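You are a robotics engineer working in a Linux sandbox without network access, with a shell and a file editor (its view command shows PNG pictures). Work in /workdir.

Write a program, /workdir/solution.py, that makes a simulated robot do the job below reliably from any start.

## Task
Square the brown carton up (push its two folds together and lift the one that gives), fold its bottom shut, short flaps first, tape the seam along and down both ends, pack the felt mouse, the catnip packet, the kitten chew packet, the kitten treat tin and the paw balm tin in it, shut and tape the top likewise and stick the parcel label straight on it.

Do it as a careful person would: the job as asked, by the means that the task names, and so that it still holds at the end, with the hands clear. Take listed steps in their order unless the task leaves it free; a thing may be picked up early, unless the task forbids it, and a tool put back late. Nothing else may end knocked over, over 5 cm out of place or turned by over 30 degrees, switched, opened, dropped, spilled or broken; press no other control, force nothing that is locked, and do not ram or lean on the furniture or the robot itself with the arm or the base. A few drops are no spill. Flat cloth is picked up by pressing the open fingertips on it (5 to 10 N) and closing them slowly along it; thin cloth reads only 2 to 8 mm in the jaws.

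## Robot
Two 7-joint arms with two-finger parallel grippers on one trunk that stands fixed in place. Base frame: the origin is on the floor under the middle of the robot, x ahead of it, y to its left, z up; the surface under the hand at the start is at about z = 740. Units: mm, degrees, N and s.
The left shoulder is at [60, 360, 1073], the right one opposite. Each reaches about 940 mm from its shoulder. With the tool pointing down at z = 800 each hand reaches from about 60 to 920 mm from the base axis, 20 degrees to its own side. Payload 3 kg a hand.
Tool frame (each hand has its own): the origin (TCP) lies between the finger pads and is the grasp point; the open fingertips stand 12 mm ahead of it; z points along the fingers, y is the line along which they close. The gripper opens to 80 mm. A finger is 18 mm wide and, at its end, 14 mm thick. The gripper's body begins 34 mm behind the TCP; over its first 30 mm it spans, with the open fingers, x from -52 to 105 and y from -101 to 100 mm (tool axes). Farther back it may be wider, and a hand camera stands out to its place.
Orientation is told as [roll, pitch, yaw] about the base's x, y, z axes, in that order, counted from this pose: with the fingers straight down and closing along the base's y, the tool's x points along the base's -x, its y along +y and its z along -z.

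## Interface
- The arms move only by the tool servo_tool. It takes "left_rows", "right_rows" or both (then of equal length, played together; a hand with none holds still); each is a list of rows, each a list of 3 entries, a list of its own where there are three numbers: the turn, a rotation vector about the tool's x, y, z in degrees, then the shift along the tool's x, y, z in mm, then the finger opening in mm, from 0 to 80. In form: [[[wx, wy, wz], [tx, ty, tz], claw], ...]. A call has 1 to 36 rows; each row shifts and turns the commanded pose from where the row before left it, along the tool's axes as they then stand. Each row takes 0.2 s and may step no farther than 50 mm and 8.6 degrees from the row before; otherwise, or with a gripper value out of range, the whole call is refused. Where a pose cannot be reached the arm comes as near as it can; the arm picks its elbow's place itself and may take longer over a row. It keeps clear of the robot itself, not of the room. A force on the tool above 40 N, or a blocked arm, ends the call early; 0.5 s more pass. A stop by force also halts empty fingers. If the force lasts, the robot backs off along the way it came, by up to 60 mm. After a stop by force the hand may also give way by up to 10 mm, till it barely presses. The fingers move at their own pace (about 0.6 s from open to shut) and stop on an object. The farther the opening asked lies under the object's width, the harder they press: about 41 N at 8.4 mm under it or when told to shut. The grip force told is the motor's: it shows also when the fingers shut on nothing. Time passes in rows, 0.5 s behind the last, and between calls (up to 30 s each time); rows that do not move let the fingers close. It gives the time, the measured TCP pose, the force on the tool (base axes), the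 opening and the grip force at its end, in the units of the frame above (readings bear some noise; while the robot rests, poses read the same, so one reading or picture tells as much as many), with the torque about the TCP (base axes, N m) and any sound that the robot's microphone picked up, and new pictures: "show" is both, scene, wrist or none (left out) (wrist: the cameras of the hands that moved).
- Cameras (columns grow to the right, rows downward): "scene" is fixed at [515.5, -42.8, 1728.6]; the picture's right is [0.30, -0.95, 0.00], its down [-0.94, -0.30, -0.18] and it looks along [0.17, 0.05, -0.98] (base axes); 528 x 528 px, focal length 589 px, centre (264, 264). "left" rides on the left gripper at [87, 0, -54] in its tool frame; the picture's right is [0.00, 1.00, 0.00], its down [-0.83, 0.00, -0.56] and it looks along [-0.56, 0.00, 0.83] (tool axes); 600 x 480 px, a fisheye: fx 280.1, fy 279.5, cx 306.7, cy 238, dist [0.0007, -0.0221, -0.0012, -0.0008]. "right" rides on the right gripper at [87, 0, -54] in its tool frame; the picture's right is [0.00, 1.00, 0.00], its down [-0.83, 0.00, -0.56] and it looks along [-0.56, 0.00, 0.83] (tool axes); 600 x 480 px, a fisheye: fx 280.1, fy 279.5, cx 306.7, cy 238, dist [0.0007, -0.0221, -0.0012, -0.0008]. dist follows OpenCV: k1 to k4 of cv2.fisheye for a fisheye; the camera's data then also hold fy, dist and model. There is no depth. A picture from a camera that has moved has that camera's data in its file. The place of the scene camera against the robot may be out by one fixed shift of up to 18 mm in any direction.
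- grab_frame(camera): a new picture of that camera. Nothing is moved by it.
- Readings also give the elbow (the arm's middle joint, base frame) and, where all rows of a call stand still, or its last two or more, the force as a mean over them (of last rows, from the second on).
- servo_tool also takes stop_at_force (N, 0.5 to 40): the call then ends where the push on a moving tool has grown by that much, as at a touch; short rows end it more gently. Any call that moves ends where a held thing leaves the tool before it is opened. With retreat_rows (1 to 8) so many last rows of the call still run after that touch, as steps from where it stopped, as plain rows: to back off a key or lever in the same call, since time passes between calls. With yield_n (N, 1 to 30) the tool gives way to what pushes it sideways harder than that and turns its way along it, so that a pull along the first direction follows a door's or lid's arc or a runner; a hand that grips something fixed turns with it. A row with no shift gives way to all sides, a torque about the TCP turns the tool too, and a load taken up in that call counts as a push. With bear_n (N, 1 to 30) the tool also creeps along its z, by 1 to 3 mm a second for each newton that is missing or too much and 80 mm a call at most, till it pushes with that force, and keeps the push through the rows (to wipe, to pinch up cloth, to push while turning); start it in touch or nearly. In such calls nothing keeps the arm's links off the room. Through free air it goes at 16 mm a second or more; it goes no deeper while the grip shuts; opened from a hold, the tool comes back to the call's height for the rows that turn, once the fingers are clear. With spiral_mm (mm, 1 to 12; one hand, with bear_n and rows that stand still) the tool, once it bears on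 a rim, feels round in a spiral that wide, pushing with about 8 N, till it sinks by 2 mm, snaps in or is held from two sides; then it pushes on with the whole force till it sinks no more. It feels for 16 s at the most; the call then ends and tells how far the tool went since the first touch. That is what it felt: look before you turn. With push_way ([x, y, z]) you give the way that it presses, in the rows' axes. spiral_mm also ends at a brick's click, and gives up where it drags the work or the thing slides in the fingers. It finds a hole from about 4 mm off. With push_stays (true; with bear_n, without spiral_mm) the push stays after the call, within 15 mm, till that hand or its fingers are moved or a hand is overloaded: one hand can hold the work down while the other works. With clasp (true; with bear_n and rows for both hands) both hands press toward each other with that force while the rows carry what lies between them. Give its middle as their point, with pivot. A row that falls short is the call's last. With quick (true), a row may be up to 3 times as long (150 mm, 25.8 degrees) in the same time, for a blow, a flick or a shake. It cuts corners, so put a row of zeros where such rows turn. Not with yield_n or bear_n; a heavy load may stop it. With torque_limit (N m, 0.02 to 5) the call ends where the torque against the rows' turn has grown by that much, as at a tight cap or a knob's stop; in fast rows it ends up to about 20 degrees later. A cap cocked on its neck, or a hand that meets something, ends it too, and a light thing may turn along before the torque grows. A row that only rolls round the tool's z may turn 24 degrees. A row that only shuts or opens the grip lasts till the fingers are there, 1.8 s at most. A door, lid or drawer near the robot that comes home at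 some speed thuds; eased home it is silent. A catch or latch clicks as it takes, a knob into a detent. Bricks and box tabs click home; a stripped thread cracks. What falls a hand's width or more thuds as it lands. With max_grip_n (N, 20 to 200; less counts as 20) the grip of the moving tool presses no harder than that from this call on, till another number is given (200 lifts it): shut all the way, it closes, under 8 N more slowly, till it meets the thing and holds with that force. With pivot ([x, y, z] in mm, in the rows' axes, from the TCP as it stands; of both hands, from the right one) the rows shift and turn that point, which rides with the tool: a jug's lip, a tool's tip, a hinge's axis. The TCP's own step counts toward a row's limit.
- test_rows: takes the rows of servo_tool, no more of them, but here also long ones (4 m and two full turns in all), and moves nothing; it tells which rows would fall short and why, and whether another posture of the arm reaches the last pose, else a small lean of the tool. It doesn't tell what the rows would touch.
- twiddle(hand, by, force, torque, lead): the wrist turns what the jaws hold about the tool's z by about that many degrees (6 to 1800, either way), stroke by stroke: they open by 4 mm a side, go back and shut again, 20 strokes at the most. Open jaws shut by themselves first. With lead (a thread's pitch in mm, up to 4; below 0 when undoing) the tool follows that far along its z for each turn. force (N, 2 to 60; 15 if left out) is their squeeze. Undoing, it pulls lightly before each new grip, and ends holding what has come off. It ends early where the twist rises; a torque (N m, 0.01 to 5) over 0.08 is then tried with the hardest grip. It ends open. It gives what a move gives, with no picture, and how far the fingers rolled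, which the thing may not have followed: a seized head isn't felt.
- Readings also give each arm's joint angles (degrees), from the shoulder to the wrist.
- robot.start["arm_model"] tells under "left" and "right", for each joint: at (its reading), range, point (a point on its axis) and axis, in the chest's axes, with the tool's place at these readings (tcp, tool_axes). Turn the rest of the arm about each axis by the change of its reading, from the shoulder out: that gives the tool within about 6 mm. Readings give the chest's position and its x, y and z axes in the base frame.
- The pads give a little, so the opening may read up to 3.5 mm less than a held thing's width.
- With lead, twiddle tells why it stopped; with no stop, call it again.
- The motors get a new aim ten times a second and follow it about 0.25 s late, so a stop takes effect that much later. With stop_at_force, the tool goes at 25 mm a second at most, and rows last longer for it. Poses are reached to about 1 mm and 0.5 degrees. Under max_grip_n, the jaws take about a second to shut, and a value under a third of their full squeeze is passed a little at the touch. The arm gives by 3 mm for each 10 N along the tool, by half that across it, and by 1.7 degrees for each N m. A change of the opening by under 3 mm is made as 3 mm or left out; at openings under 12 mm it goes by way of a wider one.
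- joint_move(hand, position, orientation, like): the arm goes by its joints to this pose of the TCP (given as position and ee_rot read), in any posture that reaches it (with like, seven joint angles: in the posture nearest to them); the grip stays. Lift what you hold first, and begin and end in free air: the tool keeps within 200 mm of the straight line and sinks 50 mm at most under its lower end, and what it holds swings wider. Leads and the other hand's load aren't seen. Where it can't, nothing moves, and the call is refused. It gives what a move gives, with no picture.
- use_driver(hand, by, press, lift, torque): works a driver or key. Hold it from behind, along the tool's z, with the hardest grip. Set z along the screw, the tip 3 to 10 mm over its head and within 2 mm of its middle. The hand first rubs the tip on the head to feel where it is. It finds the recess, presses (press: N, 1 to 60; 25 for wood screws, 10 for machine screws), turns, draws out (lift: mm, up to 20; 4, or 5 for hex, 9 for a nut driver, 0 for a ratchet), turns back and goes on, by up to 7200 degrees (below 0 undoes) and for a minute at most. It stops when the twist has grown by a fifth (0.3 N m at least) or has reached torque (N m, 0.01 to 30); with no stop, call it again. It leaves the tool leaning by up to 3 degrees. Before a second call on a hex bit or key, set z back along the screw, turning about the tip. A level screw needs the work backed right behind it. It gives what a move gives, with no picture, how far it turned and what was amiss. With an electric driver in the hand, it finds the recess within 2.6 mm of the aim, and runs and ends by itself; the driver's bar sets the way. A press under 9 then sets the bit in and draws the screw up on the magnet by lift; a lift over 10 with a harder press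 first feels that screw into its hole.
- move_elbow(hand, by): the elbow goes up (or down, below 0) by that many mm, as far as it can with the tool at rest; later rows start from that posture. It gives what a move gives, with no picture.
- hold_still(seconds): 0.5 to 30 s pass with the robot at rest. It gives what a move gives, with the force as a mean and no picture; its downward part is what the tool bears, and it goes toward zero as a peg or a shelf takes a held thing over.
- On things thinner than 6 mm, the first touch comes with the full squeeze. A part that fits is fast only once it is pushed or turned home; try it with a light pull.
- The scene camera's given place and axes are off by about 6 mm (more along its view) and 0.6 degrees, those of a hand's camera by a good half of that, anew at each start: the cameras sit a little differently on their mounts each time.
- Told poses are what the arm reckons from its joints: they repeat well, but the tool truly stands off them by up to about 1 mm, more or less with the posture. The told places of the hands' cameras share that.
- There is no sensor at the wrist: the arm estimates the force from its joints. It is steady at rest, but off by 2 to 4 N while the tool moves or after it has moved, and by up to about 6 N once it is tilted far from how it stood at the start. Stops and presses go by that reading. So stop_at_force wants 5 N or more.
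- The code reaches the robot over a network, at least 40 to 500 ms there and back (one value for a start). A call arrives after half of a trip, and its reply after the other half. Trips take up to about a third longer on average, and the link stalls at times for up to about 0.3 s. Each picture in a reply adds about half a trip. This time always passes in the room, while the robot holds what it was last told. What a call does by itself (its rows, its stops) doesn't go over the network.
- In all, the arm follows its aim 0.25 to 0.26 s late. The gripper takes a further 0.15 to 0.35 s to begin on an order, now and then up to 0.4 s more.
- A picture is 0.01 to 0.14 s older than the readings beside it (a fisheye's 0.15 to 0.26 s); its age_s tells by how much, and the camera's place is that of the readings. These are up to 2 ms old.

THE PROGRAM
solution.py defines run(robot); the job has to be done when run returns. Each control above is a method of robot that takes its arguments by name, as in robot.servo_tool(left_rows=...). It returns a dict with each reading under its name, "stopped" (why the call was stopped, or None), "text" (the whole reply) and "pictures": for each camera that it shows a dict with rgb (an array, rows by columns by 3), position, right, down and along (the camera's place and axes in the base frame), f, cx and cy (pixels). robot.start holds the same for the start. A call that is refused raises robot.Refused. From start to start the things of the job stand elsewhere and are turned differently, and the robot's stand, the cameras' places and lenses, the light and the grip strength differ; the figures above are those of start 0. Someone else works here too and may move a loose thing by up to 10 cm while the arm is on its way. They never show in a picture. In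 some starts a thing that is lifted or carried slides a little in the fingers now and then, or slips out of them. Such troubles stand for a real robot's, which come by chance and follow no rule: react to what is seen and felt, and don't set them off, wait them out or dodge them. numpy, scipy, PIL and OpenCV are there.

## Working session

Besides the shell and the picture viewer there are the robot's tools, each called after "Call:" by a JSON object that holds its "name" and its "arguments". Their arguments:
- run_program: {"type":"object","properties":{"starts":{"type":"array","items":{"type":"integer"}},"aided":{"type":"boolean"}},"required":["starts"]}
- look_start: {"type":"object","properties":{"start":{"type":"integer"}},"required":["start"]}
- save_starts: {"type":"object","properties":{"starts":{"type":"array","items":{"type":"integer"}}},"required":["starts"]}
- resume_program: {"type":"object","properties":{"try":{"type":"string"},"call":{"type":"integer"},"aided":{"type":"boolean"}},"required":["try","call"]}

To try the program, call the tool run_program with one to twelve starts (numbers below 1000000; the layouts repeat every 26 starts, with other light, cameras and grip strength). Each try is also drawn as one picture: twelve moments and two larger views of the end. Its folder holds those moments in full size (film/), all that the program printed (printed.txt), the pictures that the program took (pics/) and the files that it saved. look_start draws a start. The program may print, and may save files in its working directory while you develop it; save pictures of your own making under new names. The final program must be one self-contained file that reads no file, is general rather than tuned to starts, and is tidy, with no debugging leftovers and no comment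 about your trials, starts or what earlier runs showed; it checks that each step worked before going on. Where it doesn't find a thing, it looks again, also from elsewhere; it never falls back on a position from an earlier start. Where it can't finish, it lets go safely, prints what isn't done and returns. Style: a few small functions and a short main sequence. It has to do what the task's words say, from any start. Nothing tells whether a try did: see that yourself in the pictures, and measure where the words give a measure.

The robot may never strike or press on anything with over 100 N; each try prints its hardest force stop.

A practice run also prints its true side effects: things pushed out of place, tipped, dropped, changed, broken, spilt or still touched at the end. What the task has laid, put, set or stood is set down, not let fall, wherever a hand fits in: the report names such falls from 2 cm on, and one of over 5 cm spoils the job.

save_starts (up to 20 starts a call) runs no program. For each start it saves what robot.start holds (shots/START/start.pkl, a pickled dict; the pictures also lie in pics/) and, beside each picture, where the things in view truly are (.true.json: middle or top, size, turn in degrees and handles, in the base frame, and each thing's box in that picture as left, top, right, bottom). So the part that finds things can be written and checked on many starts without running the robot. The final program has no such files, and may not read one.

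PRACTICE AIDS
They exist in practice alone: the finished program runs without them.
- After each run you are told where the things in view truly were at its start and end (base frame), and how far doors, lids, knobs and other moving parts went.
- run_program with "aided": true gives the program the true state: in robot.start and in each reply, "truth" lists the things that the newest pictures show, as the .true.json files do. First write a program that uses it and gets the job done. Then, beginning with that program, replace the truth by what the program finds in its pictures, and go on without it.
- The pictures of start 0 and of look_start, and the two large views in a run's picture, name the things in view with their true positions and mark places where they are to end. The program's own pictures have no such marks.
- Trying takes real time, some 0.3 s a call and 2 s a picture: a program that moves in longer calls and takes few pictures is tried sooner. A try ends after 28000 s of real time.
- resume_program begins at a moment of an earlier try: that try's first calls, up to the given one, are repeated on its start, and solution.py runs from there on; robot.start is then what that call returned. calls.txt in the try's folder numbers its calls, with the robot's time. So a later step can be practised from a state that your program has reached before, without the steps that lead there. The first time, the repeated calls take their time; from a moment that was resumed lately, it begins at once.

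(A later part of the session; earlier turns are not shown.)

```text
truly, at the start (base frame, mm): felt mouse middle [711.0, 223.0, 762.0], turned 0.0 degrees; brown carton inside top [702.0, 41.0, 828.0], turned -111.0 degrees; catnip packet middle [886.0, 363.0, 766.0], turned -88.0 degrees; kitten chew packet middle [802.0, 365.0, 767.0], turned -93.0 degrees; kitten treat tin middle [886.0, 243.0, 771.0], turned -90.0 degrees; paw balm tin middle [806.0, 265.0, 764.0], turned -90.0 degrees; parcel label middle [633.0, 347.0, 825.0], turned -90.0 degrees; label feeder middle [659.0, 347.0, 787.0], turned -90.0 degrees; brown carton back bottom flap middle [596.0, -100.0, 752.0], turned to 0.0 degrees (shut 90.0, open 0.0); brown carton right bottom flap middle [591.0, -125.0, 745.0], turned to -0.0 degrees (shut 90.0, open 0.0); goods board middle [750.0, 305.0, 745.0], turned -90.0 degrees; brown carton front bottom flap middle [656.0, 59.0, 742.0], turned to 0.0 degrees (shut 90.0, open 0.0); brown carton back wall middle [679.0, -132.0, 752.0], turned to 178.0 degrees (shut 90.0, open 0.0); brown carton right wall middle [670.0, -155.0, 745.0], turned to 2.0 degrees (shut 90.0, open 0.0); brown carton left bottom flap middle [669.0, 81.0, 749.0], turned to 0.0 degrees (shut 90.0, open 0.0); tea towel middle [500.0, 752.0, 882.0], its own corners [[333.0, 865.0, 880.0], [335.0, 861.0, 882.0], [342.0, 862.0, 883.0], [346.0, 862.0, 886.0]], 27% lying open
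truly, at the end (base frame, mm): brown carton middle [603.0, -214.0, 787.0], turned 160.0 degrees; parcel label middle [613.0, -170.0, 835.0], turned -110.0 degrees; label feeder middle [659.0, 347.0, 787.0], turned -90.0 degrees; brown carton front top flap middle [617.0, -173.0, 833.0], turned to 90.2 degrees (shut 90.0, open 0.0); brown carton left top flap middle [693.0, -156.0, 829.0], turned to 89.9 degrees (shut 90.0, open 0.0); brown carton right top flap middle [565.0, -106.0, 829.0], turned to 89.9 degrees (shut 90.0, open 0.0); goods board middle [750.0, 305.0, 745.0], turned -90.0 degrees; brown carton back top flap middle [641.0, -89.0, 833.0], turned to 90.2 degrees (shut 90.0, open 0.0); brown carton left wall middle [734.0, -168.0, 787.0], turned to 87.7 degrees (shut 90.0, open 0.0); blue tape gun middle [829.0, -401.0, 779.0], turned 10.0 degrees; tape gun board middle [835.0, -401.0, 745.0], turned -82.0 degrees; brown carton right wall middle [524.0, -93.0, 787.0], turned to 87.7 degrees (shut 90.0, open 0.0)
truly, parts that move: brown carton back bottom flap turns from 90 (shut) to 0 (open) degrees: 0 at the start, -35.2 to 90.3 on the way, 90 at the end; brown carton right bottom flap turns from 90 (shut) to 0 (open) degrees: -0 at the start, -0 to 91.3 on the way, 89.7 at the end; brown carton front bottom flap turns from 90 (shut) to 0 (open) degrees: 0 at the start, -1.5 to 90.3 on the way, 90 at the end; brown carton back wall turns from 90 (shut) to 0 (open) degrees: 178 at the start, 45 to 178 on the way, 92.3 at the end; brown carton right wall turns from 90 (shut) to 0 (open) degrees: 2 at the start, 2 to 135 on the way, 87.7 at the end; brown carton left bottom flap turns from 90 (shut) to 0 (open) degrees: 0 at the start, 0 to 91.7 on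 the way, 89.7 at the end; brown carton right top flap turns from 90 (shut) to 0 (open) degrees: -0 at the start, -0.3 to 91.7 on the way, 89.9 at the end; brown carton back top flap turns from 90 (shut) to 0 (open) degrees: 0 at the start, -34.8 to 90.3 on the way, 90.2 at the end
FAILED #275 t=614 a thing does not stay where it is | home_in:491 < get_at:1507 < pick:1519 < pack:1594
FAILED #311 t=697 a thing does not stay where it is | home_in:491 < get_at:1507 < pick:1519 < pack:1594
FAILED #346 t=768 a thing does not stay where it is | home_in:491 < get_at:1507 < pick:1519 < pack:1594
peek labelled [ 628.9 -131.2  -20.    -2.7] (array([ -1.7, -41.9,   0.7]), np.float64(0.0), 0) l F[ 1.9 -1.5 -1.3] w14.3 r F[ 0.   0.5 -0.1] w44.0
The parcel is done.

start 113: the program ran to its end; ended at 1286 s after 586 calls; force stops 0; side effects: none; picture: runs/128_start113/film.png
truly, at the start (base frame, mm): brown carton middle [729.0, 43.0, 742.0], turned -104.0 degrees; felt mouse middle [711.0, 223.0, 762.0], turned 0.0 degrees; brown carton inside top [691.0, 52.0, 828.0], turned -104.0 degrees; catnip packet middle [886.0, 363.0, 766.0], turned -88.0 degrees; kitten chew packet middle [802.0, 365.0, 767.0], turned -93.0 degrees; kitten treat tin middle [886.0, 243.0, 771.0], turned -90.0 degrees; paw balm tin middle [806.0, 265.0, 764.0], turned -90.0 degrees; parcel label middle [633.0, 347.0, 825.0], turned -90.0 degrees; label feeder middle [659.0, 347.0, 787.0], turned -90.0 degrees; brown carton back bottom flap middle [602.0, -101.0, 752.0], turned to 0.0 degrees (shut 90.0, open 0.0); brown carton right bottom flap middle [600.0, -126.0, 745.0], turned to -0.0 degrees (shut 90.0, open 0.0); brown carton back wall middle [689.0, -122.0, 752.0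], turned to 178.0 degrees (shut 90.0, open 0.0); brown carton right wall middle [682.0, -147.0, 745.0], turned to 2.0 degrees (shut 90.0, open 0.0); goods board middle [750.0, 305.0, 745.0], turned -90.0 degrees; brown carton front bottom flap middle [643.0, 64.0, 742.0], turned to 0.0 degrees (shut 90.0, open 0.0); brown carton back top flap middle [775.0, -144.0, 752.0], turned to 0.0 degrees (shut 90.0, open 0.0)
truly, at the end (base frame, mm): brown carton middle [601.0, -219.0, 787.0], turned 160.0 degrees; parcel label middle [614.0, -176.0, 835.0], turned -110.0 degrees; label feeder middle [659.0, 347.0, 787.0], turned -90.0 degrees; brown carton front top flap middle [616.0, -178.0, 833.0], turned to 90.2 degrees (shut 90.0, open 0.0); brown carton left top flap middle [692.0, -160.0, 829.0], turned to 89.9 degrees (shut 90.0, open 0.0); blue tape gun middle [759.0, -401.0, 779.0], turned -1.0 degrees; brown carton right top flap middle [563.0, -111.0, 829.0], turned to 89.9 degrees (shut 90.0, open 0.0); tape gun board middle [764.0, -402.0, 745.0], turned -94.0 degrees; goods board middle [750.0, 305.0, 745.0], turned -90.0 degrees; brown carton back top flap middle [639.0, -94.0, 833.0], turned to 90.2 degrees (shut 90.0, open 0.0); brown carton left wall middle [733.0, -173.0, 787.0], turned to 87.7 degrees (shut 90.0, open 0.0); brown carton right wall middle [522.0, -98.0, 787.0], turned to 87.7 degrees (shut 90.0, open 0.0); tea towel middle [500.0, 752.0, 882.0], its own corners [[333.0, 865.0, 880.0], [335.0, 861.0, 882.0], [342.0, 862.0, 883.0], [346.0, 862.0, 886.0]], 27% lying open
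truly, parts that move: brown carton back bottom flap turns from 90 (shut) to 0 (open) degrees: 0 at the start, -35 to 90.3 on the way, 90 at the end; brown carton right bottom flap turns from 90 (shut) to 0 (open) degrees: -0 at the start, -0 to 92 on the way, 89.7 at the end; brown carton back wall turns from 90 (shut) to 0 (open) degrees: 178 at the start, 45.2 to 178 on the way, 92.3 at the end; brown carton right wall turns from 90 (shut) to 0 (open) degrees: 2 at the start, 2 to 134.8 on the way, 87.7 at the end; brown carton front bottom flap turns from 90 (shut) to 0 (open) degrees: 0 at the start, -1.5 to 90.3 on the way, 90 at the end; brown carton back top flap turns from 90 (shut) to 0 (open) degrees: 0 at the start, -34.9 to 90.3 on the way, 90.2 at the end; brown carton left bottom flap turns from 90 (shut) to 0 (open) degrees: 0 at the start, 0 to 91.8 on the way, 89.7 at the end; brown carton left wall turns from 90 (shut) to 0 (open) degrees: 2 at the start, 2 to 134.8 on the way, 87.7 at the end
FAILED #333 t=750 stopped in row 5 (left hand): the held thing left the tool; the commanded pose is now the  | move:189 < go:194 < travel:200 < put_in:1542 < pack:1596
FAILED #423 t=942 stopped in row 5 (right hand): the held thing left the tool; the commanded pose is now the | move:189 < take_gun:1071 < bring_gun:1133 < shut_and_tape:1213
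peek labelled [ 627.4 -136.3  -20.    -2.4] (array([  1. , -41.9,   0.7]), np.float64(0.0), 0) l F[ 0.2 -0.3 -0.3] w14.3 r F[-0.3 -0.5 -1.8] w44.0
The parcel is done.

start 114: the program ran to its end; ended at 1113 s after 481 calls; force stops 0; side effects: none; picture: runs/128_start114/film.png
truly, at the start (base frame, mm): brown carton middle [628.0, -12.0, 742.0], turned -102.0 degrees; felt mouse middle [661.0, 173.0, 762.0], turned 0.0 degrees; brown carton inside top [589.0, -4.0, 828.0], turned -102.0 degrees; catnip packet middle [836.0, 313.0, 766.0], turned -88.0 degrees; kitten chew packet middle [752.0, 315.0, 767.0], turned -93.0 degrees; kitten treat tin middle [836.0, 193.0, 771.0], turned -90.0 degrees; paw balm tin middle [756.0, 215.0, 764.0], turned -90.0 degrees; parcel label middle [583.0, 297.0, 825.0], turned -90.0 degrees; label feeder middle [609.0, 297.0, 787.0], turned -90.0 degrees; brown carton back top flap middle [679.0, -197.0, 752.0], turned to 0.0 degrees (shut 90.0, open 0.0); brown carton back wall middle [592.0, -178.0, 752.0], turned to 178.0 degrees (shut 90.0, open 0.0); goods board middle [700.0, 255.0, 745.0], turned -90.0 degrees; brown carton back bottom flap middle [505.0, -159.0, 752.0], turned to 0.0 degrees (shut 90.0, open 0.0); brown carton front top flap middle [714.0, -30.0, 742.0], turned to 0.0 degrees (shut 90.0, open 0.0); brown carton left top flap middle [716.0, -5.0, 749.0], turned to 0.0 degrees (shut 90.0, open 0.0); brown carton left wall middle [633.0, 13.0, 749.0], turned to 2.0 degrees (shut 90.0, open 0.0)
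truly, at the end (base frame, mm): brown carton middle [599.0, -215.0, 787.0], turned 160.0 degrees; parcel label middle [613.0, -173.0, 835.0], turned -110.0 degrees; label feeder middle [609.0, 297.0, 787.0], turned -90.0 degrees; brown carton front top flap middle [614.0, -175.0, 833.0], turned to 90.1 degrees (shut 90.0, open 0.0); brown carton left top flap middle [690.0, -158.0, 829.0], turned to 89.8 degrees (shut 90.0, open 0.0); blue tape gun middle [769.0, -441.0, 779.0], turned -6.0 degrees; brown carton right top flap middle [562.0, -108.0, 829.0], turned to 89.8 degrees (shut 90.0, open 0.0); goods board middle [700.0, 255.0, 745.0], turned -90.0 degrees; brown carton back top flap middle [638.0, -91.0, 833.0], turned to 90.1 degrees (shut 90.0, open 0.0); brown carton left wall middle [731.0, -171.0, 787.0], turned to 87.7 degrees (shut 90.0, open 0.0); tape gun board middle [776.0, -442.0, 745.0], turned -98.0 degrees; brown carton right wall middle [521.0, -94.0, 787.0], turned to 87.7 degrees (shut 90.0, open 0.0)
truly, parts that move: brown carton back top flap turns from 90 (shut) to 0 (open) degrees: 0 at the start, -35 to 90.3 on the way, 90.1 at the end; brown carton back wall turns from 90 (shut) to 0 (open) degrees: 178 at the start, 45 to 178 on the way, 92.3 at the end; brown carton back bottom flap turns from 90 (shut) to 0 (open) degrees: 0 at the start, -35 to 90.3 on the way, 90 at the end; brown carton front top flap turns from 90 (shut) to 0 (open) degrees: 0 at the start, -1.5 to 90.3 on the way, 90.1 at the end; brown carton left top flap turns from 90 (shut) to 0 (open) degrees: 0 at the start, -1.3 to 90.9 on the way, 89.8 at the end; brown carton left wall turns from 90 (shut) to 0 (open) degrees: 2 at the start, 2 to 135 on the way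, 87.7 at the end; brown carton left bottom flap turns from 90 (shut) to 0 (open) degrees: 0 at the start, 0 to 91.4 on the way, 89.7 at the end; brown carton right top flap turns from 90 (shut) to 0 (open) degrees: -0 at the start, -1.5 to 90.9 on the way, 89.8 at the end
peek labelled [ 626.  -132.5  -20.    -1.9] (array([  1.6, -42.5,   0.7]), np.float64(0.0), 0) l F[0.3 0.1 0.9] w14.4 r F[-0.6  0.2  0. ] w44.1
The parcel is done.

start 115: the program ran to its end; ended at 1049 s after 482 calls; force stops 0; side effects: none; picture: runs/128_start115/film.png
truly, at the start (base frame, mm): brown carton middle [705.0, -51.0, 742.0], turned -102.0 degrees; felt mouse middle [661.0, 123.0, 762.0], turned 0.0 degrees; brown carton inside top [666.0, -43.0, 828.0], turned -102.0 degrees; catnip packet middle [836.0, 263.0, 766.0], turned -88.0 degrees; kitten chew packet middle [752.0, 265.0, 767.0], turned -93.0 degrees; kitten treat tin middle [836.0, 143.0, 771.0], turned -90.0 degrees; paw balm tin middle [756.0, 165.0, 764.0], turned -90.0 degrees; parcel label middle [583.0, 247.0, 825.0], turned -90.0 degrees; label feeder middle [609.0, 247.0, 787.0], turned -90.0 degrees; brown carton back bottom flap middle [582.0, -199.0, 752.0], turned to 0.0 degrees (shut 90.0, open 0.0); brown carton right bottom flap middle [581.0, -224.0, 745.0], turned to -0.0 degrees (shut 90.0, open 0.0); brown carton back wall middle [669.0, -217.0, 752.0], turned to 178.0 degrees (shut 90.0, open 0.0); brown carton right wall middle [664.0, -242.0, 745.0], turned to 2.0 degrees (shut 90.0, open 0.0); goods board middle [700.0, 205.0, 745.0], turned -90.0 degrees; brown carton front bottom flap middle [618.0, -33.0, 742.0], turned to 0.0 degrees (shut 90.0, open 0.0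); brown carton left bottom flap middle [627.0, -9.0, 749.0], turned to 0.0 degrees (shut 90.0, open 0.0)
truly, at the end (base frame, mm): brown carton middle [600.0, -215.0, 787.0], turned 160.0 degrees; parcel label middle [610.0, -172.0, 835.0], turned -110.0 degrees; brown carton front top flap middle [615.0, -174.0, 833.0], turned to 90.2 degrees (shut 90.0, open 0.0); label feeder middle [609.0, 247.0, 787.0], turned -90.0 degrees; blue tape gun middle [681.0, -485.0, 779.0], turned 0.0 degrees; brown carton left top flap middle [690.0, -157.0, 829.0], turned to 89.9 degrees (shut 90.0, open 0.0); tape gun board middle [686.0, -484.0, 745.0], turned -93.0 degrees; tea towel middle [450.0, 652.0, 882.0], its own corners [[283.0, 765.0, 880.0], [285.0, 761.0, 882.0], [292.0, 762.0, 883.0], [296.0, 762.0, 886.0]], 27% lying open; brown carton right top flap middle [562.0, -107.0, 829.0], turned to 89.9 degrees (shut 90.0, open 0.0); brown carton back top flap middle [638.0, -90.0, 833.0], turned to 90.2 degrees (shut 90.0, open 0.0); brown carton left wall middle [732.0, -170.0, 787.0], turned to 87.7 degrees (shut 90.0, open 0.0); goods board middle [700.0, 205.0, 745.0], turned -90.0 degrees; brown carton right wall middle [521.0, -94.0, 787.0], turned to 87.7 degrees (shut 90.0, open 0.0)
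truly, parts that move: brown carton back bottom flap turns from 90 (shut) to 0 (open) degrees: 0 at the start, -34.7 to 90.3 on the way, 90 at the end; brown carton right bottom flap turns from 90 (shut) to 0 (open) degrees: -0 at the start, -0 to 91 on the way, 89.7 at the end; brown carton back wall turns from 90 (shut) to 0 (open) degrees: 178 at the start, 45 to 178 on the way, 92.3 at the end; brown carton right wall turns from 90 (shut) to 0 (open) degrees: 2 at the start, 2 to 135 on the way, 87.7 at the end; brown carton front bottom flap turns from 90 (shut) to 0 (open) degrees: 0 at the start, -1.5 to 90.3 on the way, 90 at the end; brown carton left bottom flap turns from 90 (shut) to 0 (open) degrees: 0 at the start, 0 to 91.4 on the way, 89.7 at the end; brown carton right top flap turns from 90 (shut) to 0 (open) degrees: -0 at the start, -0.5 to 91.4 on the way, 89.9 at the end; brown carton back top flap turns from 90 (shut) to 0 (open) degrees: 0 at the start, -34.9 to 90.3 on the way, 90.2 at the end
peek labelled [ 626.4 -132.3  -20.    -2.4] (array([ -1.8, -42.9,   0.7]), np.float64(0.0), 0) l F[-1.2  0.5  1.7] w14.5 r F[-0.9  1.1 -2.9] w43.9
The parcel is done.

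start 116: the program ran to its end; ended at 1086 s after 477 calls; force stops 0; side effects: none; picture: runs/128_start116/film.png
truly, at the start (base frame, mm): brown carton middle [636.0, -48.0, 742.0], turned -108.0 degrees; felt mouse middle [661.0, 123.0, 762.0], turned 0.0 degrees; brown carton inside top [599.0, -36.0, 828.0], turned -108.0 degrees; catnip packet middle [836.0, 263.0, 766.0], turned -88.0 degrees; kitten chew packet middle [752.0, 265.0, 767.0], turned -93.0 degrees; kitten treat tin middle [836.0, 143.0, 771.0], turned -90.0 degrees; paw balm tin middle [756.0, 165.0, 764.0], turned -90.0 degrees; parcel label middle [583.0, 247.0, 825.0], turned -90.0 degrees; label feeder middle [609.0, 247.0, 787.0], turned -90.0 degrees; brown carton back wall middle [583.0, -209.0, 752.0], turned to 178.0 degrees (shut 90.0, open 0.0); brown carton back top flap middle [668.0, -237.0, 752.0], turned to 0.0 degrees (shut 90.0, open 0.0); brown carton right wall middle [575.0, -233.0, 745.0], turned to 2.0 degrees (shut 90.0, open 0.0); brown carton right top flap middle [656.0, -260.0, 745.0], turned to -0.0 degrees (shut 90.0, open 0.0); brown carton back bottom flap middle [499.0, -182.0, 752.0], turned to 0.0 degrees (shut 90.0, open 0.0); brown carton right bottom flap middle [495.0, -207.0, 745.0], turned to -0.0 degrees (shut 90.0, open 0.0); goods board middle [700.0, 205.0, 745.0], turned -90.0 degrees
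truly, at the end (base frame, mm): brown carton middle [601.0, -216.0, 787.0], turned 160.0 degrees; parcel label middle [613.0, -172.0, 835.0], turned -110.0 degrees; brown carton front top flap middle [616.0, -176.0, 833.0], turned to 90.2 degrees (shut 90.0, open 0.0); label feeder middle [609.0, 247.0, 787.0], turned -90.0 degrees; brown carton left top flap middle [692.0, -158.0, 829.0], turned to 89.9 degrees (shut 90.0, open 0.0); blue tape gun middle [721.0, -498.0, 779.0], turned -6.0 degrees; tea towel middle [450.0, 652.0, 882.0], its own corners [[283.0, 765.0, 880.0], [285.0, 761.0, 882.0], [292.0, 762.0, 883.0], [296.0, 762.0, 886.0]], 27% lying open; brown carton right top flap middle [564.0, -109.0, 829.0], turned to 89.9 degrees (shut 90.0, open 0.0); brown carton back top flap middle [639.0, -91.0, 833.0], turned to 90.2 degrees (shut 90.0, open 0.0); tape gun board middle [729.0, -497.0, 745.0], turned -99.0 degrees; brown carton left wall middle [733.0, -172.0, 787.0], turned to 87.7 degrees (shut 90.0, open 0.0); goods board middle [700.0, 205.0, 745.0], turned -90.0 degrees; brown carton right wall middle [523.0, -95.0, 787.0], turned to 87.7 degrees (shut 90.0, open 0.0)
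truly, parts that move: brown carton back wall turns from 90 (shut) to 0 (open) degrees: 178 at the start, 45 to 178 on the way, 92.3 at the end; brown carton back top flap turns from 90 (shut) to 0 (open) degrees: 0 at the start, -34.7 to 90.3 on the way, 90.2 at the end; brown carton right wall turns from 90 (shut) to 0 (open) degrees: 2 at the start, 2 to 135 on the way, 87.7 at the end; brown carton right top flap turns from 90 (shut) to 0 (open) degrees: -0 at the start, -0.8 to 91.2 on the way, 89.9 at the end; brown carton back bottom flap turns from 90 (shut) to 0 (open) degrees: 0 at the start, -35.4 to 90.3 on the way, 90 at the end; brown carton right bottom flap turns from 90 (shut) to 0 (open) degrees: -0 at the start, -0 to 90.8 on the way, 89.7 at the end; brown carton front top flap turns from 90 (shut) to 0 (open) degrees: 0 at the start, -1.5 to 90.3 on the way, 90.2 at the end; brown carton left top flap turns from 90 (shut) to 0 (open) degrees: 0 at the start, -0.5 to 91 on the way, 89.9 at the end
peek labelled [ 627.6 -133.4  -20.    -2.2] (array([ -0.5, -41.3,   0.7]), np.float64(0.0), 0) l F[0.8 1.8 2.2] w14.4 r F[-0.8  0.   0.2] w44.1
The parcel is done.

start 117: the program ran to its end; ended at 999 s after 522 calls; force stops 0; side effects: none; picture: runs/128_start117/film.png
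truly, at the start (base frame, mm): brown carton middle [694.0, -104.0, 742.0], turned -99.0 degrees; felt mouse middle [667.0, 128.0, 762.0], turned 0.0 degrees; brown carton inside top [655.0, -97.0, 828.0], turned -99.0 degrees; catnip packet middle [842.0, 268.0, 766.0], turned -88.0 degrees; kitten chew packet middle [758.0, 270.0, 767.0], turned -93.0 degrees; kitten treat tin middle [842.0, 148.0, 771.0], turned -90.0 degrees; paw balm tin middle [762.0, 170.0, 764.0], turned -90.0 degrees; parcel label middle [589.0, 252.0, 825.0], turned -90.0 degrees; label feeder middle [615.0, 252.0, 787.0], turned -90.0 degrees; brown carton back wall middle [666.0, -271.0, 752.0], turned to 178.0 degrees (shut 90.0, open 0.0); brown carton back bottom flap middle [578.0, -257.0, 752.0], turned to 0.0 degrees (shut 90.0, open 0.0); brown carton right bottom flap middle [578.0, -282.0, 745.0], turned to -0.0 degrees (shut 90.0, open 0.0); brown carton back top flap middle [753.0, -286.0, 752.0], turned to 0.0 degrees (shut 90.0, open 0.0); brown carton front bottom flap middle [606.0, -89.0, 742.0], turned to 0.0 degrees (shut 90.0, open 0.0); brown carton left wall middle [698.0, -79.0, 749.0], turned to 2.0 degrees (shut 90.0, open 0.0); brown carton left bottom flap middle [614.0, -65.0, 749.0], turned to 0.0 degrees (shut 90.0, open 0.0)
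truly, at the end (base frame, mm): brown carton middle [602.0, -216.0, 787.0], turned 161.0 degrees; parcel label middle [612.0, -172.0, 835.0], turned -109.0 degrees; label feeder middle [615.0, 252.0, 787.0], turned -90.0 degrees; brown carton front top flap middle [616.0, -175.0, 833.0], turned to 90.2 degrees (shut 90.0, open 0.0); brown carton left top flap middle [692.0, -157.0, 829.0], turned to 89.9 degrees (shut 90.0, open 0.0); blue tape gun middle [755.0, -501.0, 779.0], turned 19.0 degrees; brown carton right top flap middle [563.0, -109.0, 829.0], turned to 89.9 degrees (shut 90.0, open 0.0); brown carton back top flap middle [639.0, -91.0, 833.0], turned to 90.2 degrees (shut 90.0, open 0.0); brown carton left wall middle [733.0, -170.0, 787.0], turned to 87.8 degrees (shut 90.0, open 0.0); goods board middle [706.0, 210.0, 745.0], turned -90.0 degrees; tape gun board middle [760.0, -499.0, 745.0], turned -74.0 degrees; brown carton right wall middle [522.0, -96.0, 787.0], turned to 87.8 degrees (shut 90.0, open 0.0)
truly, parts that move: brown carton back wall turns from 90 (shut) to 0 (open) degrees: 178 at the start, 45.1 to 178 on the way, 92.2 at the end; brown carton back bottom flap turns from 90 (shut) to 0 (open) degrees: 0 at the start, -35.1 to 90.3 on the way, 90 at the end; brown carton right bottom flap turns from 90 (shut) to 0 (open) degrees: -0 at the start, -0 to 91.2 on the way, 89.7 at the end; brown carton back top flap turns from 90 (shut) to 0 (open) degrees: 0 at the start, -34.8 to 90.3 on the way, 90.2 at the end; brown carton front bottom flap turns from 90 (shut) to 0 (open) degrees: 0 at the start, -1.5 to 90.3 on the way, 90 at the end; brown carton left wall turns from 90 (shut) to 0 (open) degrees: 2 at the start, 2 to 134.9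 on the way, 87.8 at the end; brown carton left bottom flap turns from 90 (shut) to 0 (open) degrees: 0 at the start, 0 to 91.6 on the way, 89.7 at the end; brown carton front top flap turns from 90 (shut) to 0 (open) degrees: 0 at the start, -1.5 to 90.3 on the way, 90.2 at the end
FAILED #301 t=579 stopped in row 1 (left hand): the held thing left the tool; the commanded pose is now the  | move:189 < pick:1527 < pack:1594
peek labelled [ 627.9 -133.2  -19.    -1.6] (array([ -2.4, -41.9,   0.7]), np.float64(0.0), 0) l F[-1.6 -2.6 -2. ] w14.5 r F[-0.9  2.1  0.3] w44.0
The parcel is done.

start 118: the program ran to its end; ended at 1353 s after 691 calls; force stops 0; side effects: none; picture: runs/128_start118/film.png
truly, at the start (base frame, mm): brown carton middle [632.0, -19.0, 742.0], turned -75.0 degrees; felt mouse middle [661.0, 173.0, 762.0], turned 0.0 degrees; brown carton inside top [594.0, -30.0, 828.0], turned -75.0 degrees; catnip packet middle [836.0, 313.0, 766.0], turned -88.0 degrees; kitten chew packet middle [752.0, 315.0, 767.0], turned -93.0 degrees; kitten treat tin middle [836.0, 193.0, 771.0], turned -90.0 degrees; paw balm tin middle [756.0, 215.0, 764.0], turned -90.0 degrees; parcel label middle [583.0, 297.0, 825.0], turned -90.0 degrees; label feeder middle [609.0, 297.0, 787.0], turned -90.0 degrees; brown carton back bottom flap middle [591.0, -206.0, 752.0], turned to 0.0 degrees (shut 90.0, open 0.0); brown carton back wall middle [676.0, -183.0, 752.0], turned to 178.0 degrees (shut 90.0, open 0.0); brown carton right bottom flap middle [601.0, -230.0, 745.0], turned to -0.0 degrees (shut 90.0, open 0.0); brown carton front bottom flap middle [546.0, -42.0, 742.0], turned to 0.0 degrees (shut 90.0, open 0.0); brown carton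 left bottom flap middle [544.0, -17.0, 749.0], turned to 0.0 degrees (shut 90.0, open 0.0); brown carton right wall middle [683.0, -208.0, 745.0], turned to 2.0 degrees (shut 90.0, open 0.0); brown carton left wall middle [626.0, 5.0, 749.0], turned to 2.0 degrees (shut 90.0, open 0.0)
truly, at the end (base frame, mm): brown carton middle [600.0, -217.0, 787.0], turned 160.0 degrees; parcel label middle [611.0, -173.0, 835.0], turned -111.0 degrees; label feeder middle [609.0, 297.0, 787.0], turned -90.0 degrees; brown carton front top flap middle [615.0, -176.0, 833.0], turned to 90.0 degrees (shut 90.0, open 0.0); blue tape gun middle [696.0, -447.0, 779.0], turned -11.0 degrees; brown carton left top flap middle [691.0, -159.0, 829.0], turned to 89.7 degrees (shut 90.0, open 0.0); tape gun board middle [703.0, -448.0, 745.0], turned -103.0 degrees; brown carton right top flap middle [563.0, -109.0, 829.0], turned to 89.7 degrees (shut 90.0, open 0.0); goods board middle [700.0, 255.0, 745.0], turned -90.0 degrees; brown carton back top flap middle [639.0, -92.0, 833.0], turned to 90.0 degrees (shut 90.0, open 0.0); brown carton left wall middle [732.0, -173.0, 787.0], turned to 87.7 degrees (shut 90.0, open 0.0); brown carton right wall middle [522.0, -95.0, 787.0], turned to 87.7 degrees (shut 90.0, open 0.0)
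truly, parts that move: brown carton back bottom flap turns from 90 (shut) to 0 (open) degrees: 0 at the start, -34.7 to 90.3 on the way, 90 at the end; brown carton back wall turns from 90 (shut) to 0 (open) degrees: 178 at the start, 45 to 178 on the way, 92.3 at the end; brown carton right bottom flap turns from 90 (shut) to 0 (open) degrees: -0 at the start, -0 to 91.9 on the way, 89.7 at the end; brown carton front bottom flap turns from 90 (shut) to 0 (open) degrees: 0 at the start, -1.5 to 90.3 on the way, 90 at the end; brown carton left bottom flap turns from 90 (shut) to 0 (open) degrees: 0 at the start, 0 to 92 on the way, 89.7 at the end; brown carton right wall turns from 90 (shut) to 0 (open) degrees: 2 at the start, 2 to 135 on the way, 87.7 at the end; brown carton left wall turns from 90 (shut) to 0 (open) degrees: 2 at the start, 2 to 135 on the way, 87.7 at the end; brown carton back top flap turns from 90 (shut) to 0 (open) degrees: 0 at the start, -35.2 to 90.3 on the way, 90 at the end
FAILED #266 t=533 stopped in row 6 (left hand): the held thing left the tool; the commanded pose is now the  | move:189 < pick:1527 < pack:1594
FAILED #294 t=582 stopped in row 4 (left hand): the held thing left the tool; the commanded pose is now the  | move:189 < pick:1526 < pack:1594
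FAILED #349 t=686 stopped in row 11 (left hand): the held thing left the tool; the commanded pose is now the | move:189 < go:194 < travel:200 < put_in:1542 < pack:1596
FAILED #543 t=1060 there is no tape on the near end | shut_and_tape:1219
peek labelled [ 627.  -134.5  -20.    -1.9] (array([ -1.9, -41.6,   0.7]), np.float64(-1.0), 0) l F[ 2.7 -1.6 -3.8] w14.2 r F[-0.3  0.1 -1.2] w44.0
The parcel is done.

start 119: the program ran to its end; ended at 990 s after 492 calls; force stops 0; side effects: none; picture: runs/128_start119/film.png
truly, at the start (base frame, mm): brown carton middle [639.0, -88.0, 742.0], turned -78.0 degrees; felt mouse middle [661.0, 123.0, 762.0], turned 0.0 degrees; brown carton inside top [600.0, -96.0, 828.0], turned -78.0 degrees; catnip packet middle [836.0, 263.0, 766.0], turned -88.0 degrees; kitten chew packet middle [752.0, 265.0, 767.0], turned -93.0 degrees; kitten treat tin middle [836.0, 143.0, 771.0], turned -90.0 degrees; paw balm tin middle [756.0, 165.0, 764.0], turned -90.0 degrees; parcel label middle [583.0, 247.0, 825.0], turned -90.0 degrees; label feeder middle [609.0, 247.0, 787.0], turned -90.0 degrees; brown carton front bottom flap middle [552.0, -106.0, 742.0], turned to 0.0 degrees (shut 90.0, open 0.0); brown carton back bottom flap middle [586.0, -273.0, 752.0], turned to 0.0 degrees (shut 90.0, open 0.0); brown carton left bottom flap middle [550.0, -81.0, 749.0], turned to 0.0 degrees (shut 90.0, open 0.0); brown carton right bottom flap middle [595.0, -297.0, 745.0], turned to -0.0 degrees (shut 90.0, open 0.0); brown carton left wall middle [634.0, -64.0, 749.0], turned to 2.0 degrees (shut 90.0, open 0.0); brown carton back wall middle [673.0, -255.0, 752.0], turned to 178.0 degrees (shut 90.0, open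 0.0); goods board middle [700.0, 205.0, 745.0], turned -90.0 degrees
truly, at the end (base frame, mm): brown carton middle [597.0, -215.0, 787.0], turned 160.0 degrees; parcel label middle [609.0, -172.0, 835.0], turned -110.0 degrees; brown carton front top flap middle [612.0, -175.0, 833.0], turned to 90.2 degrees (shut 90.0, open 0.0); label feeder middle [609.0, 247.0, 787.0], turned -90.0 degrees; brown carton left top flap middle [688.0, -157.0, 829.0], turned to 89.9 degrees (shut 90.0, open 0.0); tea towel middle [450.0, 652.0, 882.0], its own corners [[283.0, 765.0, 880.0], [285.0, 761.0, 882.0], [292.0, 762.0, 883.0], [296.0, 762.0, 886.0]], 27% lying open; blue tape gun middle [756.0, -492.0, 779.0], turned -6.0 degrees; brown carton right top flap middle [560.0, -108.0, 829.0], turned to 89.9 degrees (shut 90.0, open 0.0); brown carton back top flap middle [636.0, -90.0, 833.0], turned to 90.2 degrees (shut 90.0, open 0.0); brown carton left wall middle [729.0, -171.0, 787.0], turned to 87.7 degrees (shut 90.0, open 0.0); tape gun board middle [762.0, -492.0, 745.0], turned -98.0 degrees; goods board middle [700.0, 205.0, 745.0], turned -90.0 degrees; brown carton right wall middle [519.0, -94.0, 787.0], turned to 87.7 degrees (shut 90.0, open 0.0)
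truly, parts that move: brown carton front bottom flap turns from 90 (shut) to 0 (open) degrees: 0 at the start, -1.5 to 90.3 on the way, 90 at the end; brown carton back bottom flap turns from 90 (shut) to 0 (open) degrees: 0 at the start, -35.8 to 90.3 on the way, 90 at the end; brown carton left bottom flap turns from 90 (shut) to 0 (open) degrees: 0 at the start, 0 to 91.6 on the way, 89.7 at the end; brown carton right bottom flap turns from 90 (shut) to 0 (open) degrees: -0 at the start, -0 to 91.8 on the way, 89.7 at the end; brown carton left wall turns from 90 (shut) to 0 (open) degrees: 2 at the start, 2 to 135 on the way, 87.7 at the end; brown carton back wall turns from 90 (shut) to 0 (open) degrees: 178 at the start, 45 to 178 on the way, 92.3 at the end; brown carton right wall turns from 90 (shut) to 0 (open) degrees: 2 at the start, 2 to 135 on the way, 87.7 at the end; brown carton right top flap turns from 90 (shut) to 0 (open) degrees: -0 at the start, -0.3 to 91.8 on the way, 89.9 at the end
peek labelled [ 624.  -132.5  -20.    -1.9] (array([ -0.6, -42.2,   0.7]), np.float64(0.0), 0) l F[-1.2 -3.5 -0.6] w14.4 r F[ 0.7 -1.8 -1.5] w44.2
The parcel is done.

start 120: the program ran to its end; ended at 1218 s after 622 calls; force stops 0; side effects: none; picture: runs/128_start120/film.png
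truly, at the start (base frame, mm): brown carton middle [721.0, -45.0, 742.0], turned -85.0 degrees; felt mouse middle [711.0, 123.0, 762.0], turned 0.0 degrees; brown carton inside top [681.0, -49.0, 828.0], turned -85.0 degrees; catnip packet middle [886.0, 263.0, 766.0], turned -88.0 degrees; kitten chew packet middle [802.0, 265.0, 767.0], turned -93.0 degrees; kitten treat tin middle [886.0, 143.0, 771.0], turned -90.0 degrees; paw balm tin middle [806.0, 165.0, 764.0], turned -90.0 degrees; parcel label middle [633.0, 247.0, 825.0], turned -90.0 degrees; label feeder middle [659.0, 247.0, 787.0], turned -90.0 degrees; brown carton back bottom flap middle [648.0, -222.0, 752.0], turned to 0.0 degrees (shut 90.0, open 0.0); brown carton front bottom flap middle [632.0, -53.0, 742.0], turned to 0.0 degrees (shut 90.0, open 0.0); brown carton left bottom flap middle [634.0, -28.0, 749.0], turned to 0.0 degrees (shut 90.0, open 0.0); tea towel middle [500.0, 652.0, 882.0], its own corners [[333.0, 765.0, 880.0], [335.0, 761.0, 882.0], [342.0, 762.0, 883.0], [346.0, 762.0, 886.0]], 27% lying open; brown carton back wall middle [736.0, -214.0, 752.0], turned to 178.0 degrees (shut 90.0, open 0.0); brown carton left wall middle [718.0, -20.0, 749.0], turned to 2.0 degrees (shut 90.0, open 0.0); goods board middle [750.0, 205.0, 745.0], turned -90.0 degrees
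truly, at the end (base frame, mm): brown carton middle [603.0, -220.0, 787.0], turned 161.0 degrees; parcel label middle [614.0, -174.0, 835.0], turned -109.0 degrees; brown carton front top flap middle [617.0, -179.0, 833.0], turned to 90.2 degrees (shut 90.0, open 0.0); label feeder middle [659.0, 247.0, 787.0], turned -90.0 degrees; blue tape gun middle [722.0, -434.0, 779.0], turned -5.0 degrees; brown carton left top flap middle [693.0, -161.0, 829.0], turned to 89.9 degrees (shut 90.0, open 0.0); tape gun board middle [728.0, -435.0, 745.0], turned -98.0 degrees; brown carton right top flap middle [564.0, -113.0, 829.0], turned to 89.9 degrees (shut 90.0, open 0.0); brown carton back top flap middle [639.0, -95.0, 833.0], turned to 90.2 degrees (shut 90.0, open 0.0); brown carton left wall middle [734.0, -173.0, 787.0], turned to 87.7 degrees (shut 90.0, open 0.0); goods board middle [750.0, 205.0, 745.0], turned -90.0 degrees; brown carton right wall middle [522.0, -100.0, 787.0], turned to 87.7 degrees (shut 90.0, open 0.0); ironing board middle [400.0, 650.0, 439.0], turned 0.0 degrees
truly, parts that move: brown carton back bottom flap turns from 90 (shut) to 0 (open) degrees: 0 at the start, -35.1 to 90.3 on the way, 90 at the end; brown carton front bottom flap turns from 90 (shut) to 0 (open) degrees: 0 at the start, -1.5 to 90.3 on the way, 90 at the end; brown carton left bottom flap turns from 90 (shut) to 0 (open) degrees: 0 at the start, 0 to 92.1 on the way, 89.7 at the end; brown carton back wall turns from 90 (shut) to 0 (open) degrees: 178 at the start, 45 to 178 on the way, 92.3 at the end; brown carton left wall turns from 90 (shut) to 0 (open) degrees: 2 at the start, 2 to 135 on the way, 87.7 at the end; brown carton back top flap turns from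 90 (shut) to 0 (open) degrees: 0 at the start, -35.1 to 90.3 on the way, 90.2 at the end; brown carton right bottom flap turns from 90 (shut) to 0 (open) degrees: -0 at the start, -0 to 91.8 on the way, 89.7 at the end; brown carton right wall turns from 90 (shut) to 0 (open) degrees: 2 at the start, 2 to 135 on the way, 87.7 at the end
FAILED #290 t=578 stopped in row 4 (left hand): the held thing left the tool; the commanded pose is now the  | move:189 < pick:1526 < pack:1594
FAILED #380 t=751 stopped in row 9 (left hand): the held thing left the tool; the commanded pose is now the  | move:189 < go:194 < travel:200 < put_in:1542 < pack:1596
FAILED #429 t=837 stopped in row 6 (left hand): the held thing left the tool; the commanded pose is now the  | move:189 < pick:1527 < pack:1594
peek labelled [ 628.  -136.9  -19.    -2.3] (array([ -1.2, -39.7,   0.7]), np.float64(0.0), 0) l F[-1.1 -0.4  1. ] w14.2 r F[-1.  -0.8  0. ] w43.9
The parcel is done.
```

```bash
cd /workdir; for d in runs/128_*; do echo -n "${d#runs/128_start}: "; grep "SEE.*seat" $d/log.txt | sed 's/.*\[\(.*\)\].*/\1/' | awk '{printf "%s/%d ", $4, $5}'; echo; done; grep -c "slid in" runs/128_*/log.txt | grep -v ":0"; awk '/STEP.*catnip/{f=1} f' runs/128_start112/log.txt | cut -c1-175 | head -34
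```

```text
109: -4.2/100 -3.8/100 -6.8/100 -4.3/100 -4.4/100 -5.1/100 
110: -9.9/100 -11.5/100 -10.1/100 -6.9/100 -8.2/100 -9.4/100 
111: -7.2/100 -6.5/100 -7.3/100 -9.1/100 -8.7/100 -9.7/100 
112: -7.3/100 -7.3/100 -8.5/100 -5.4/100 -5.7/100 -5.2/100 
113: -13.4/100 -14.7/100 -6.7/100 -7./100 -10.3/100 -23.4/100 -17.5/100 -20./100 -11.5/100 
114: -7.8/100 -5.3/100 -8.1/100 -8.4/100 -6.3/100 -5.3/100 
115: -7./100 -7.2/100 -7.6/100 -5.3/100 -1.6/100 -7.3/100 
116: -5./100 -4.5/100 -5.7/100 -6.1/100 -7.2/100 -7./100 
117: -5.8/100 -5.3/98 -5.2/91 -6.9/100 -8.1/100 -6.9/86 
118: -7.2/100 -7.1/100 -6.3/100 -7.6/100 -21.5/31 -5.9/100 -6.5/100 -6.6/100 -6.3/100 -7./100 -5.1/100 
119: -15.6/100 -14.1/100 -13.5/100 -15.4/100 -12.6/100 -14.6/100 
120: -5.9/100 -5.4/100 -8.1/100 -14.9/100 -9.4/100 -11.4/100 
runs/128_start113/log.txt:1
runs/128_start118/log.txt:1
STEP #222 t=486 pack the catnip packet
SEE 29 #225 t=492 catnip packet [886.4 362.2 -88.1] q0.19 err [ 0.4 -0.8] (0, 886, 362, -88, 0.28, 0.7) (0, 887, 242, 0, 0.27, 0.7) 
SEE 30 #227 t=498 catnip packet [886.4 362.2 -88.1] q0.16 err [ 0.4 -0.8] (1, 494, 279, -90, 0.16, 0.5) (0, 470, 258, -89, 0.15, 0.7) 
   choice [180 -10 -10 -10] 7 [886.4 362.2 782. ] 32
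SEE 31 #231 t=506 catnip packet [885.6 362.4 -88.3] q0.29 err [-0.4 -0.6] (0, 886, 362, -88, 0.29, 0.6) (0, 886, 362, -88, 0.29, 0.6) 
   choice [180 -10 -10 -10] 7 [885.6 362.4 782. ] 32
   grip 44.8 18.7
   low way 110
SEE 32 #240 t=527 carton [ 587.3 -117.9  -19.7   -2.1   -1.8   -0.8   -0.3  -30. ] q0.19 err [ 0.3 -0.7  0.3  0.5] bt-29 fb90 ft0 lt0 rt0 
rest 781.9 #243 t=539 l[ 552.3 -128.7  781.5] F[2.7 0.5 0.3] w44 q[ 31  68  21  54  -9  84 -63]
swept #248 t=549 l[ 575.7 -138.   776. ] F[ 1.8  0.8 -0.9] w80 q[ 31  54  17  83 -19  46 -56]
SEE 33 #253 t=556 carton [ 588.6 -118.9  -20.2   -2.1   -1.4   -0.7   -0.4  -29.9] q0.21 err [ 0.  -0.5 -0.2  0.1] bt-29 fb90 ft0 lt0 rt0 
   packed felt[ 81.   2. -72.] y-101 t175 catnip[-83. -29. -69.] y-110 t0
   in box catnip packet 3028
STEP #254 t=556 pack the kitten chew packet
SEE 34 #257 t=562 kitten chew packet None q0.19 err  (0, 886, 242, 0, 0.27, 0.7) (0, 806, 265, 0, 0.19, 0.8) 
SEE 35 #259 t=568 kitten chew packet [495.  280.9  89.7] q0.18 err [-306.   -84.1] (1, 495, 281, 90, 0.18, 0.5) (0, 470, 282, 90, 0.17, 0.5) 
   choice [180   0   0  12] 9 [495.  280.9 790. ] 50
   #261 tight left [  8  -8  10 141 -13  51 116] travel
SEE 36 #263 t=581 kitten chew packet [481.8 177.4 -91.3] q0.24 err [-319.2 -187.6] (0, 482, 177, -91, 0.24, 0.9) (1, 753, 290, 32, 0.19, 0.5) 
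   choice [180   0   0  12] 11 [481.8 177.4 774. ] 34
SEE 37 #267 t=592 kitten chew packet [482.2 309.7 -90.5] q0.22 err [-318.8  -55.3] (0, 482, 310, -90, 0.22, 0.4) (1, 477, 290, -90, 0.15, 0.5) 
   choice [  0 -10   0  20] 8 [482.2 309.7 774. ] 34
SEE 38 #271 t=602 kitten chew packet [472.1 190.1 -90.3] q0.20 err [-328.9 -174.9] (0, 472, 190, -90, 0.2, 0.8) (1, 475, 176, -91, 0.13, 0.6) 
   choice [180   0   0  12] 11 [472.1 190.1 774. ] 34
SEE 39 #275 t=614 kitten chew packet [475.9 300.6  89.8] q0.18 err [-325.1  -64.4] (0, 476, 301, 90, 0.18, 0.7) (1, 485, 313, 90, 0.16, 0.7) 
FAILED #275 t=614 a thing does not stay where it is | home_in:491 < get_at:1507 < pick:1519 < pack:1594
end #275 t=614 l[472.3 223.3 895.2] F[ 1.6  0.  -0.6] w72 q[-14  -1  31 151  26  29 -96] r[ 639.6 -480.7 1080.4] F[-0.3 -0.4 -1.1] w0 q[  -2    7  -10  108    1   65 -103]
SEE 40 #278 t=614 failed None q0.00 err  
While trying to pack the kitten chew packet: a thing does not stay where it is.
STEP #284 t=630 pack the kitten chew packet
SEE 41 #287 t=638 carton [ 588.7 -118.4  -20.    -2.1   -1.7   -0.6   -0.5  -29.4] q0.22 err [ 0.2  0.  -0.   0.1] bt-29 fb90 ft0 lb89 lt0 rb89 rt0 
   packed felt[ 81.   1. -72.] y-101 t175 catnip[-83. -30. -70.] y-110 t0
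   in box kitten chew packet 8
```

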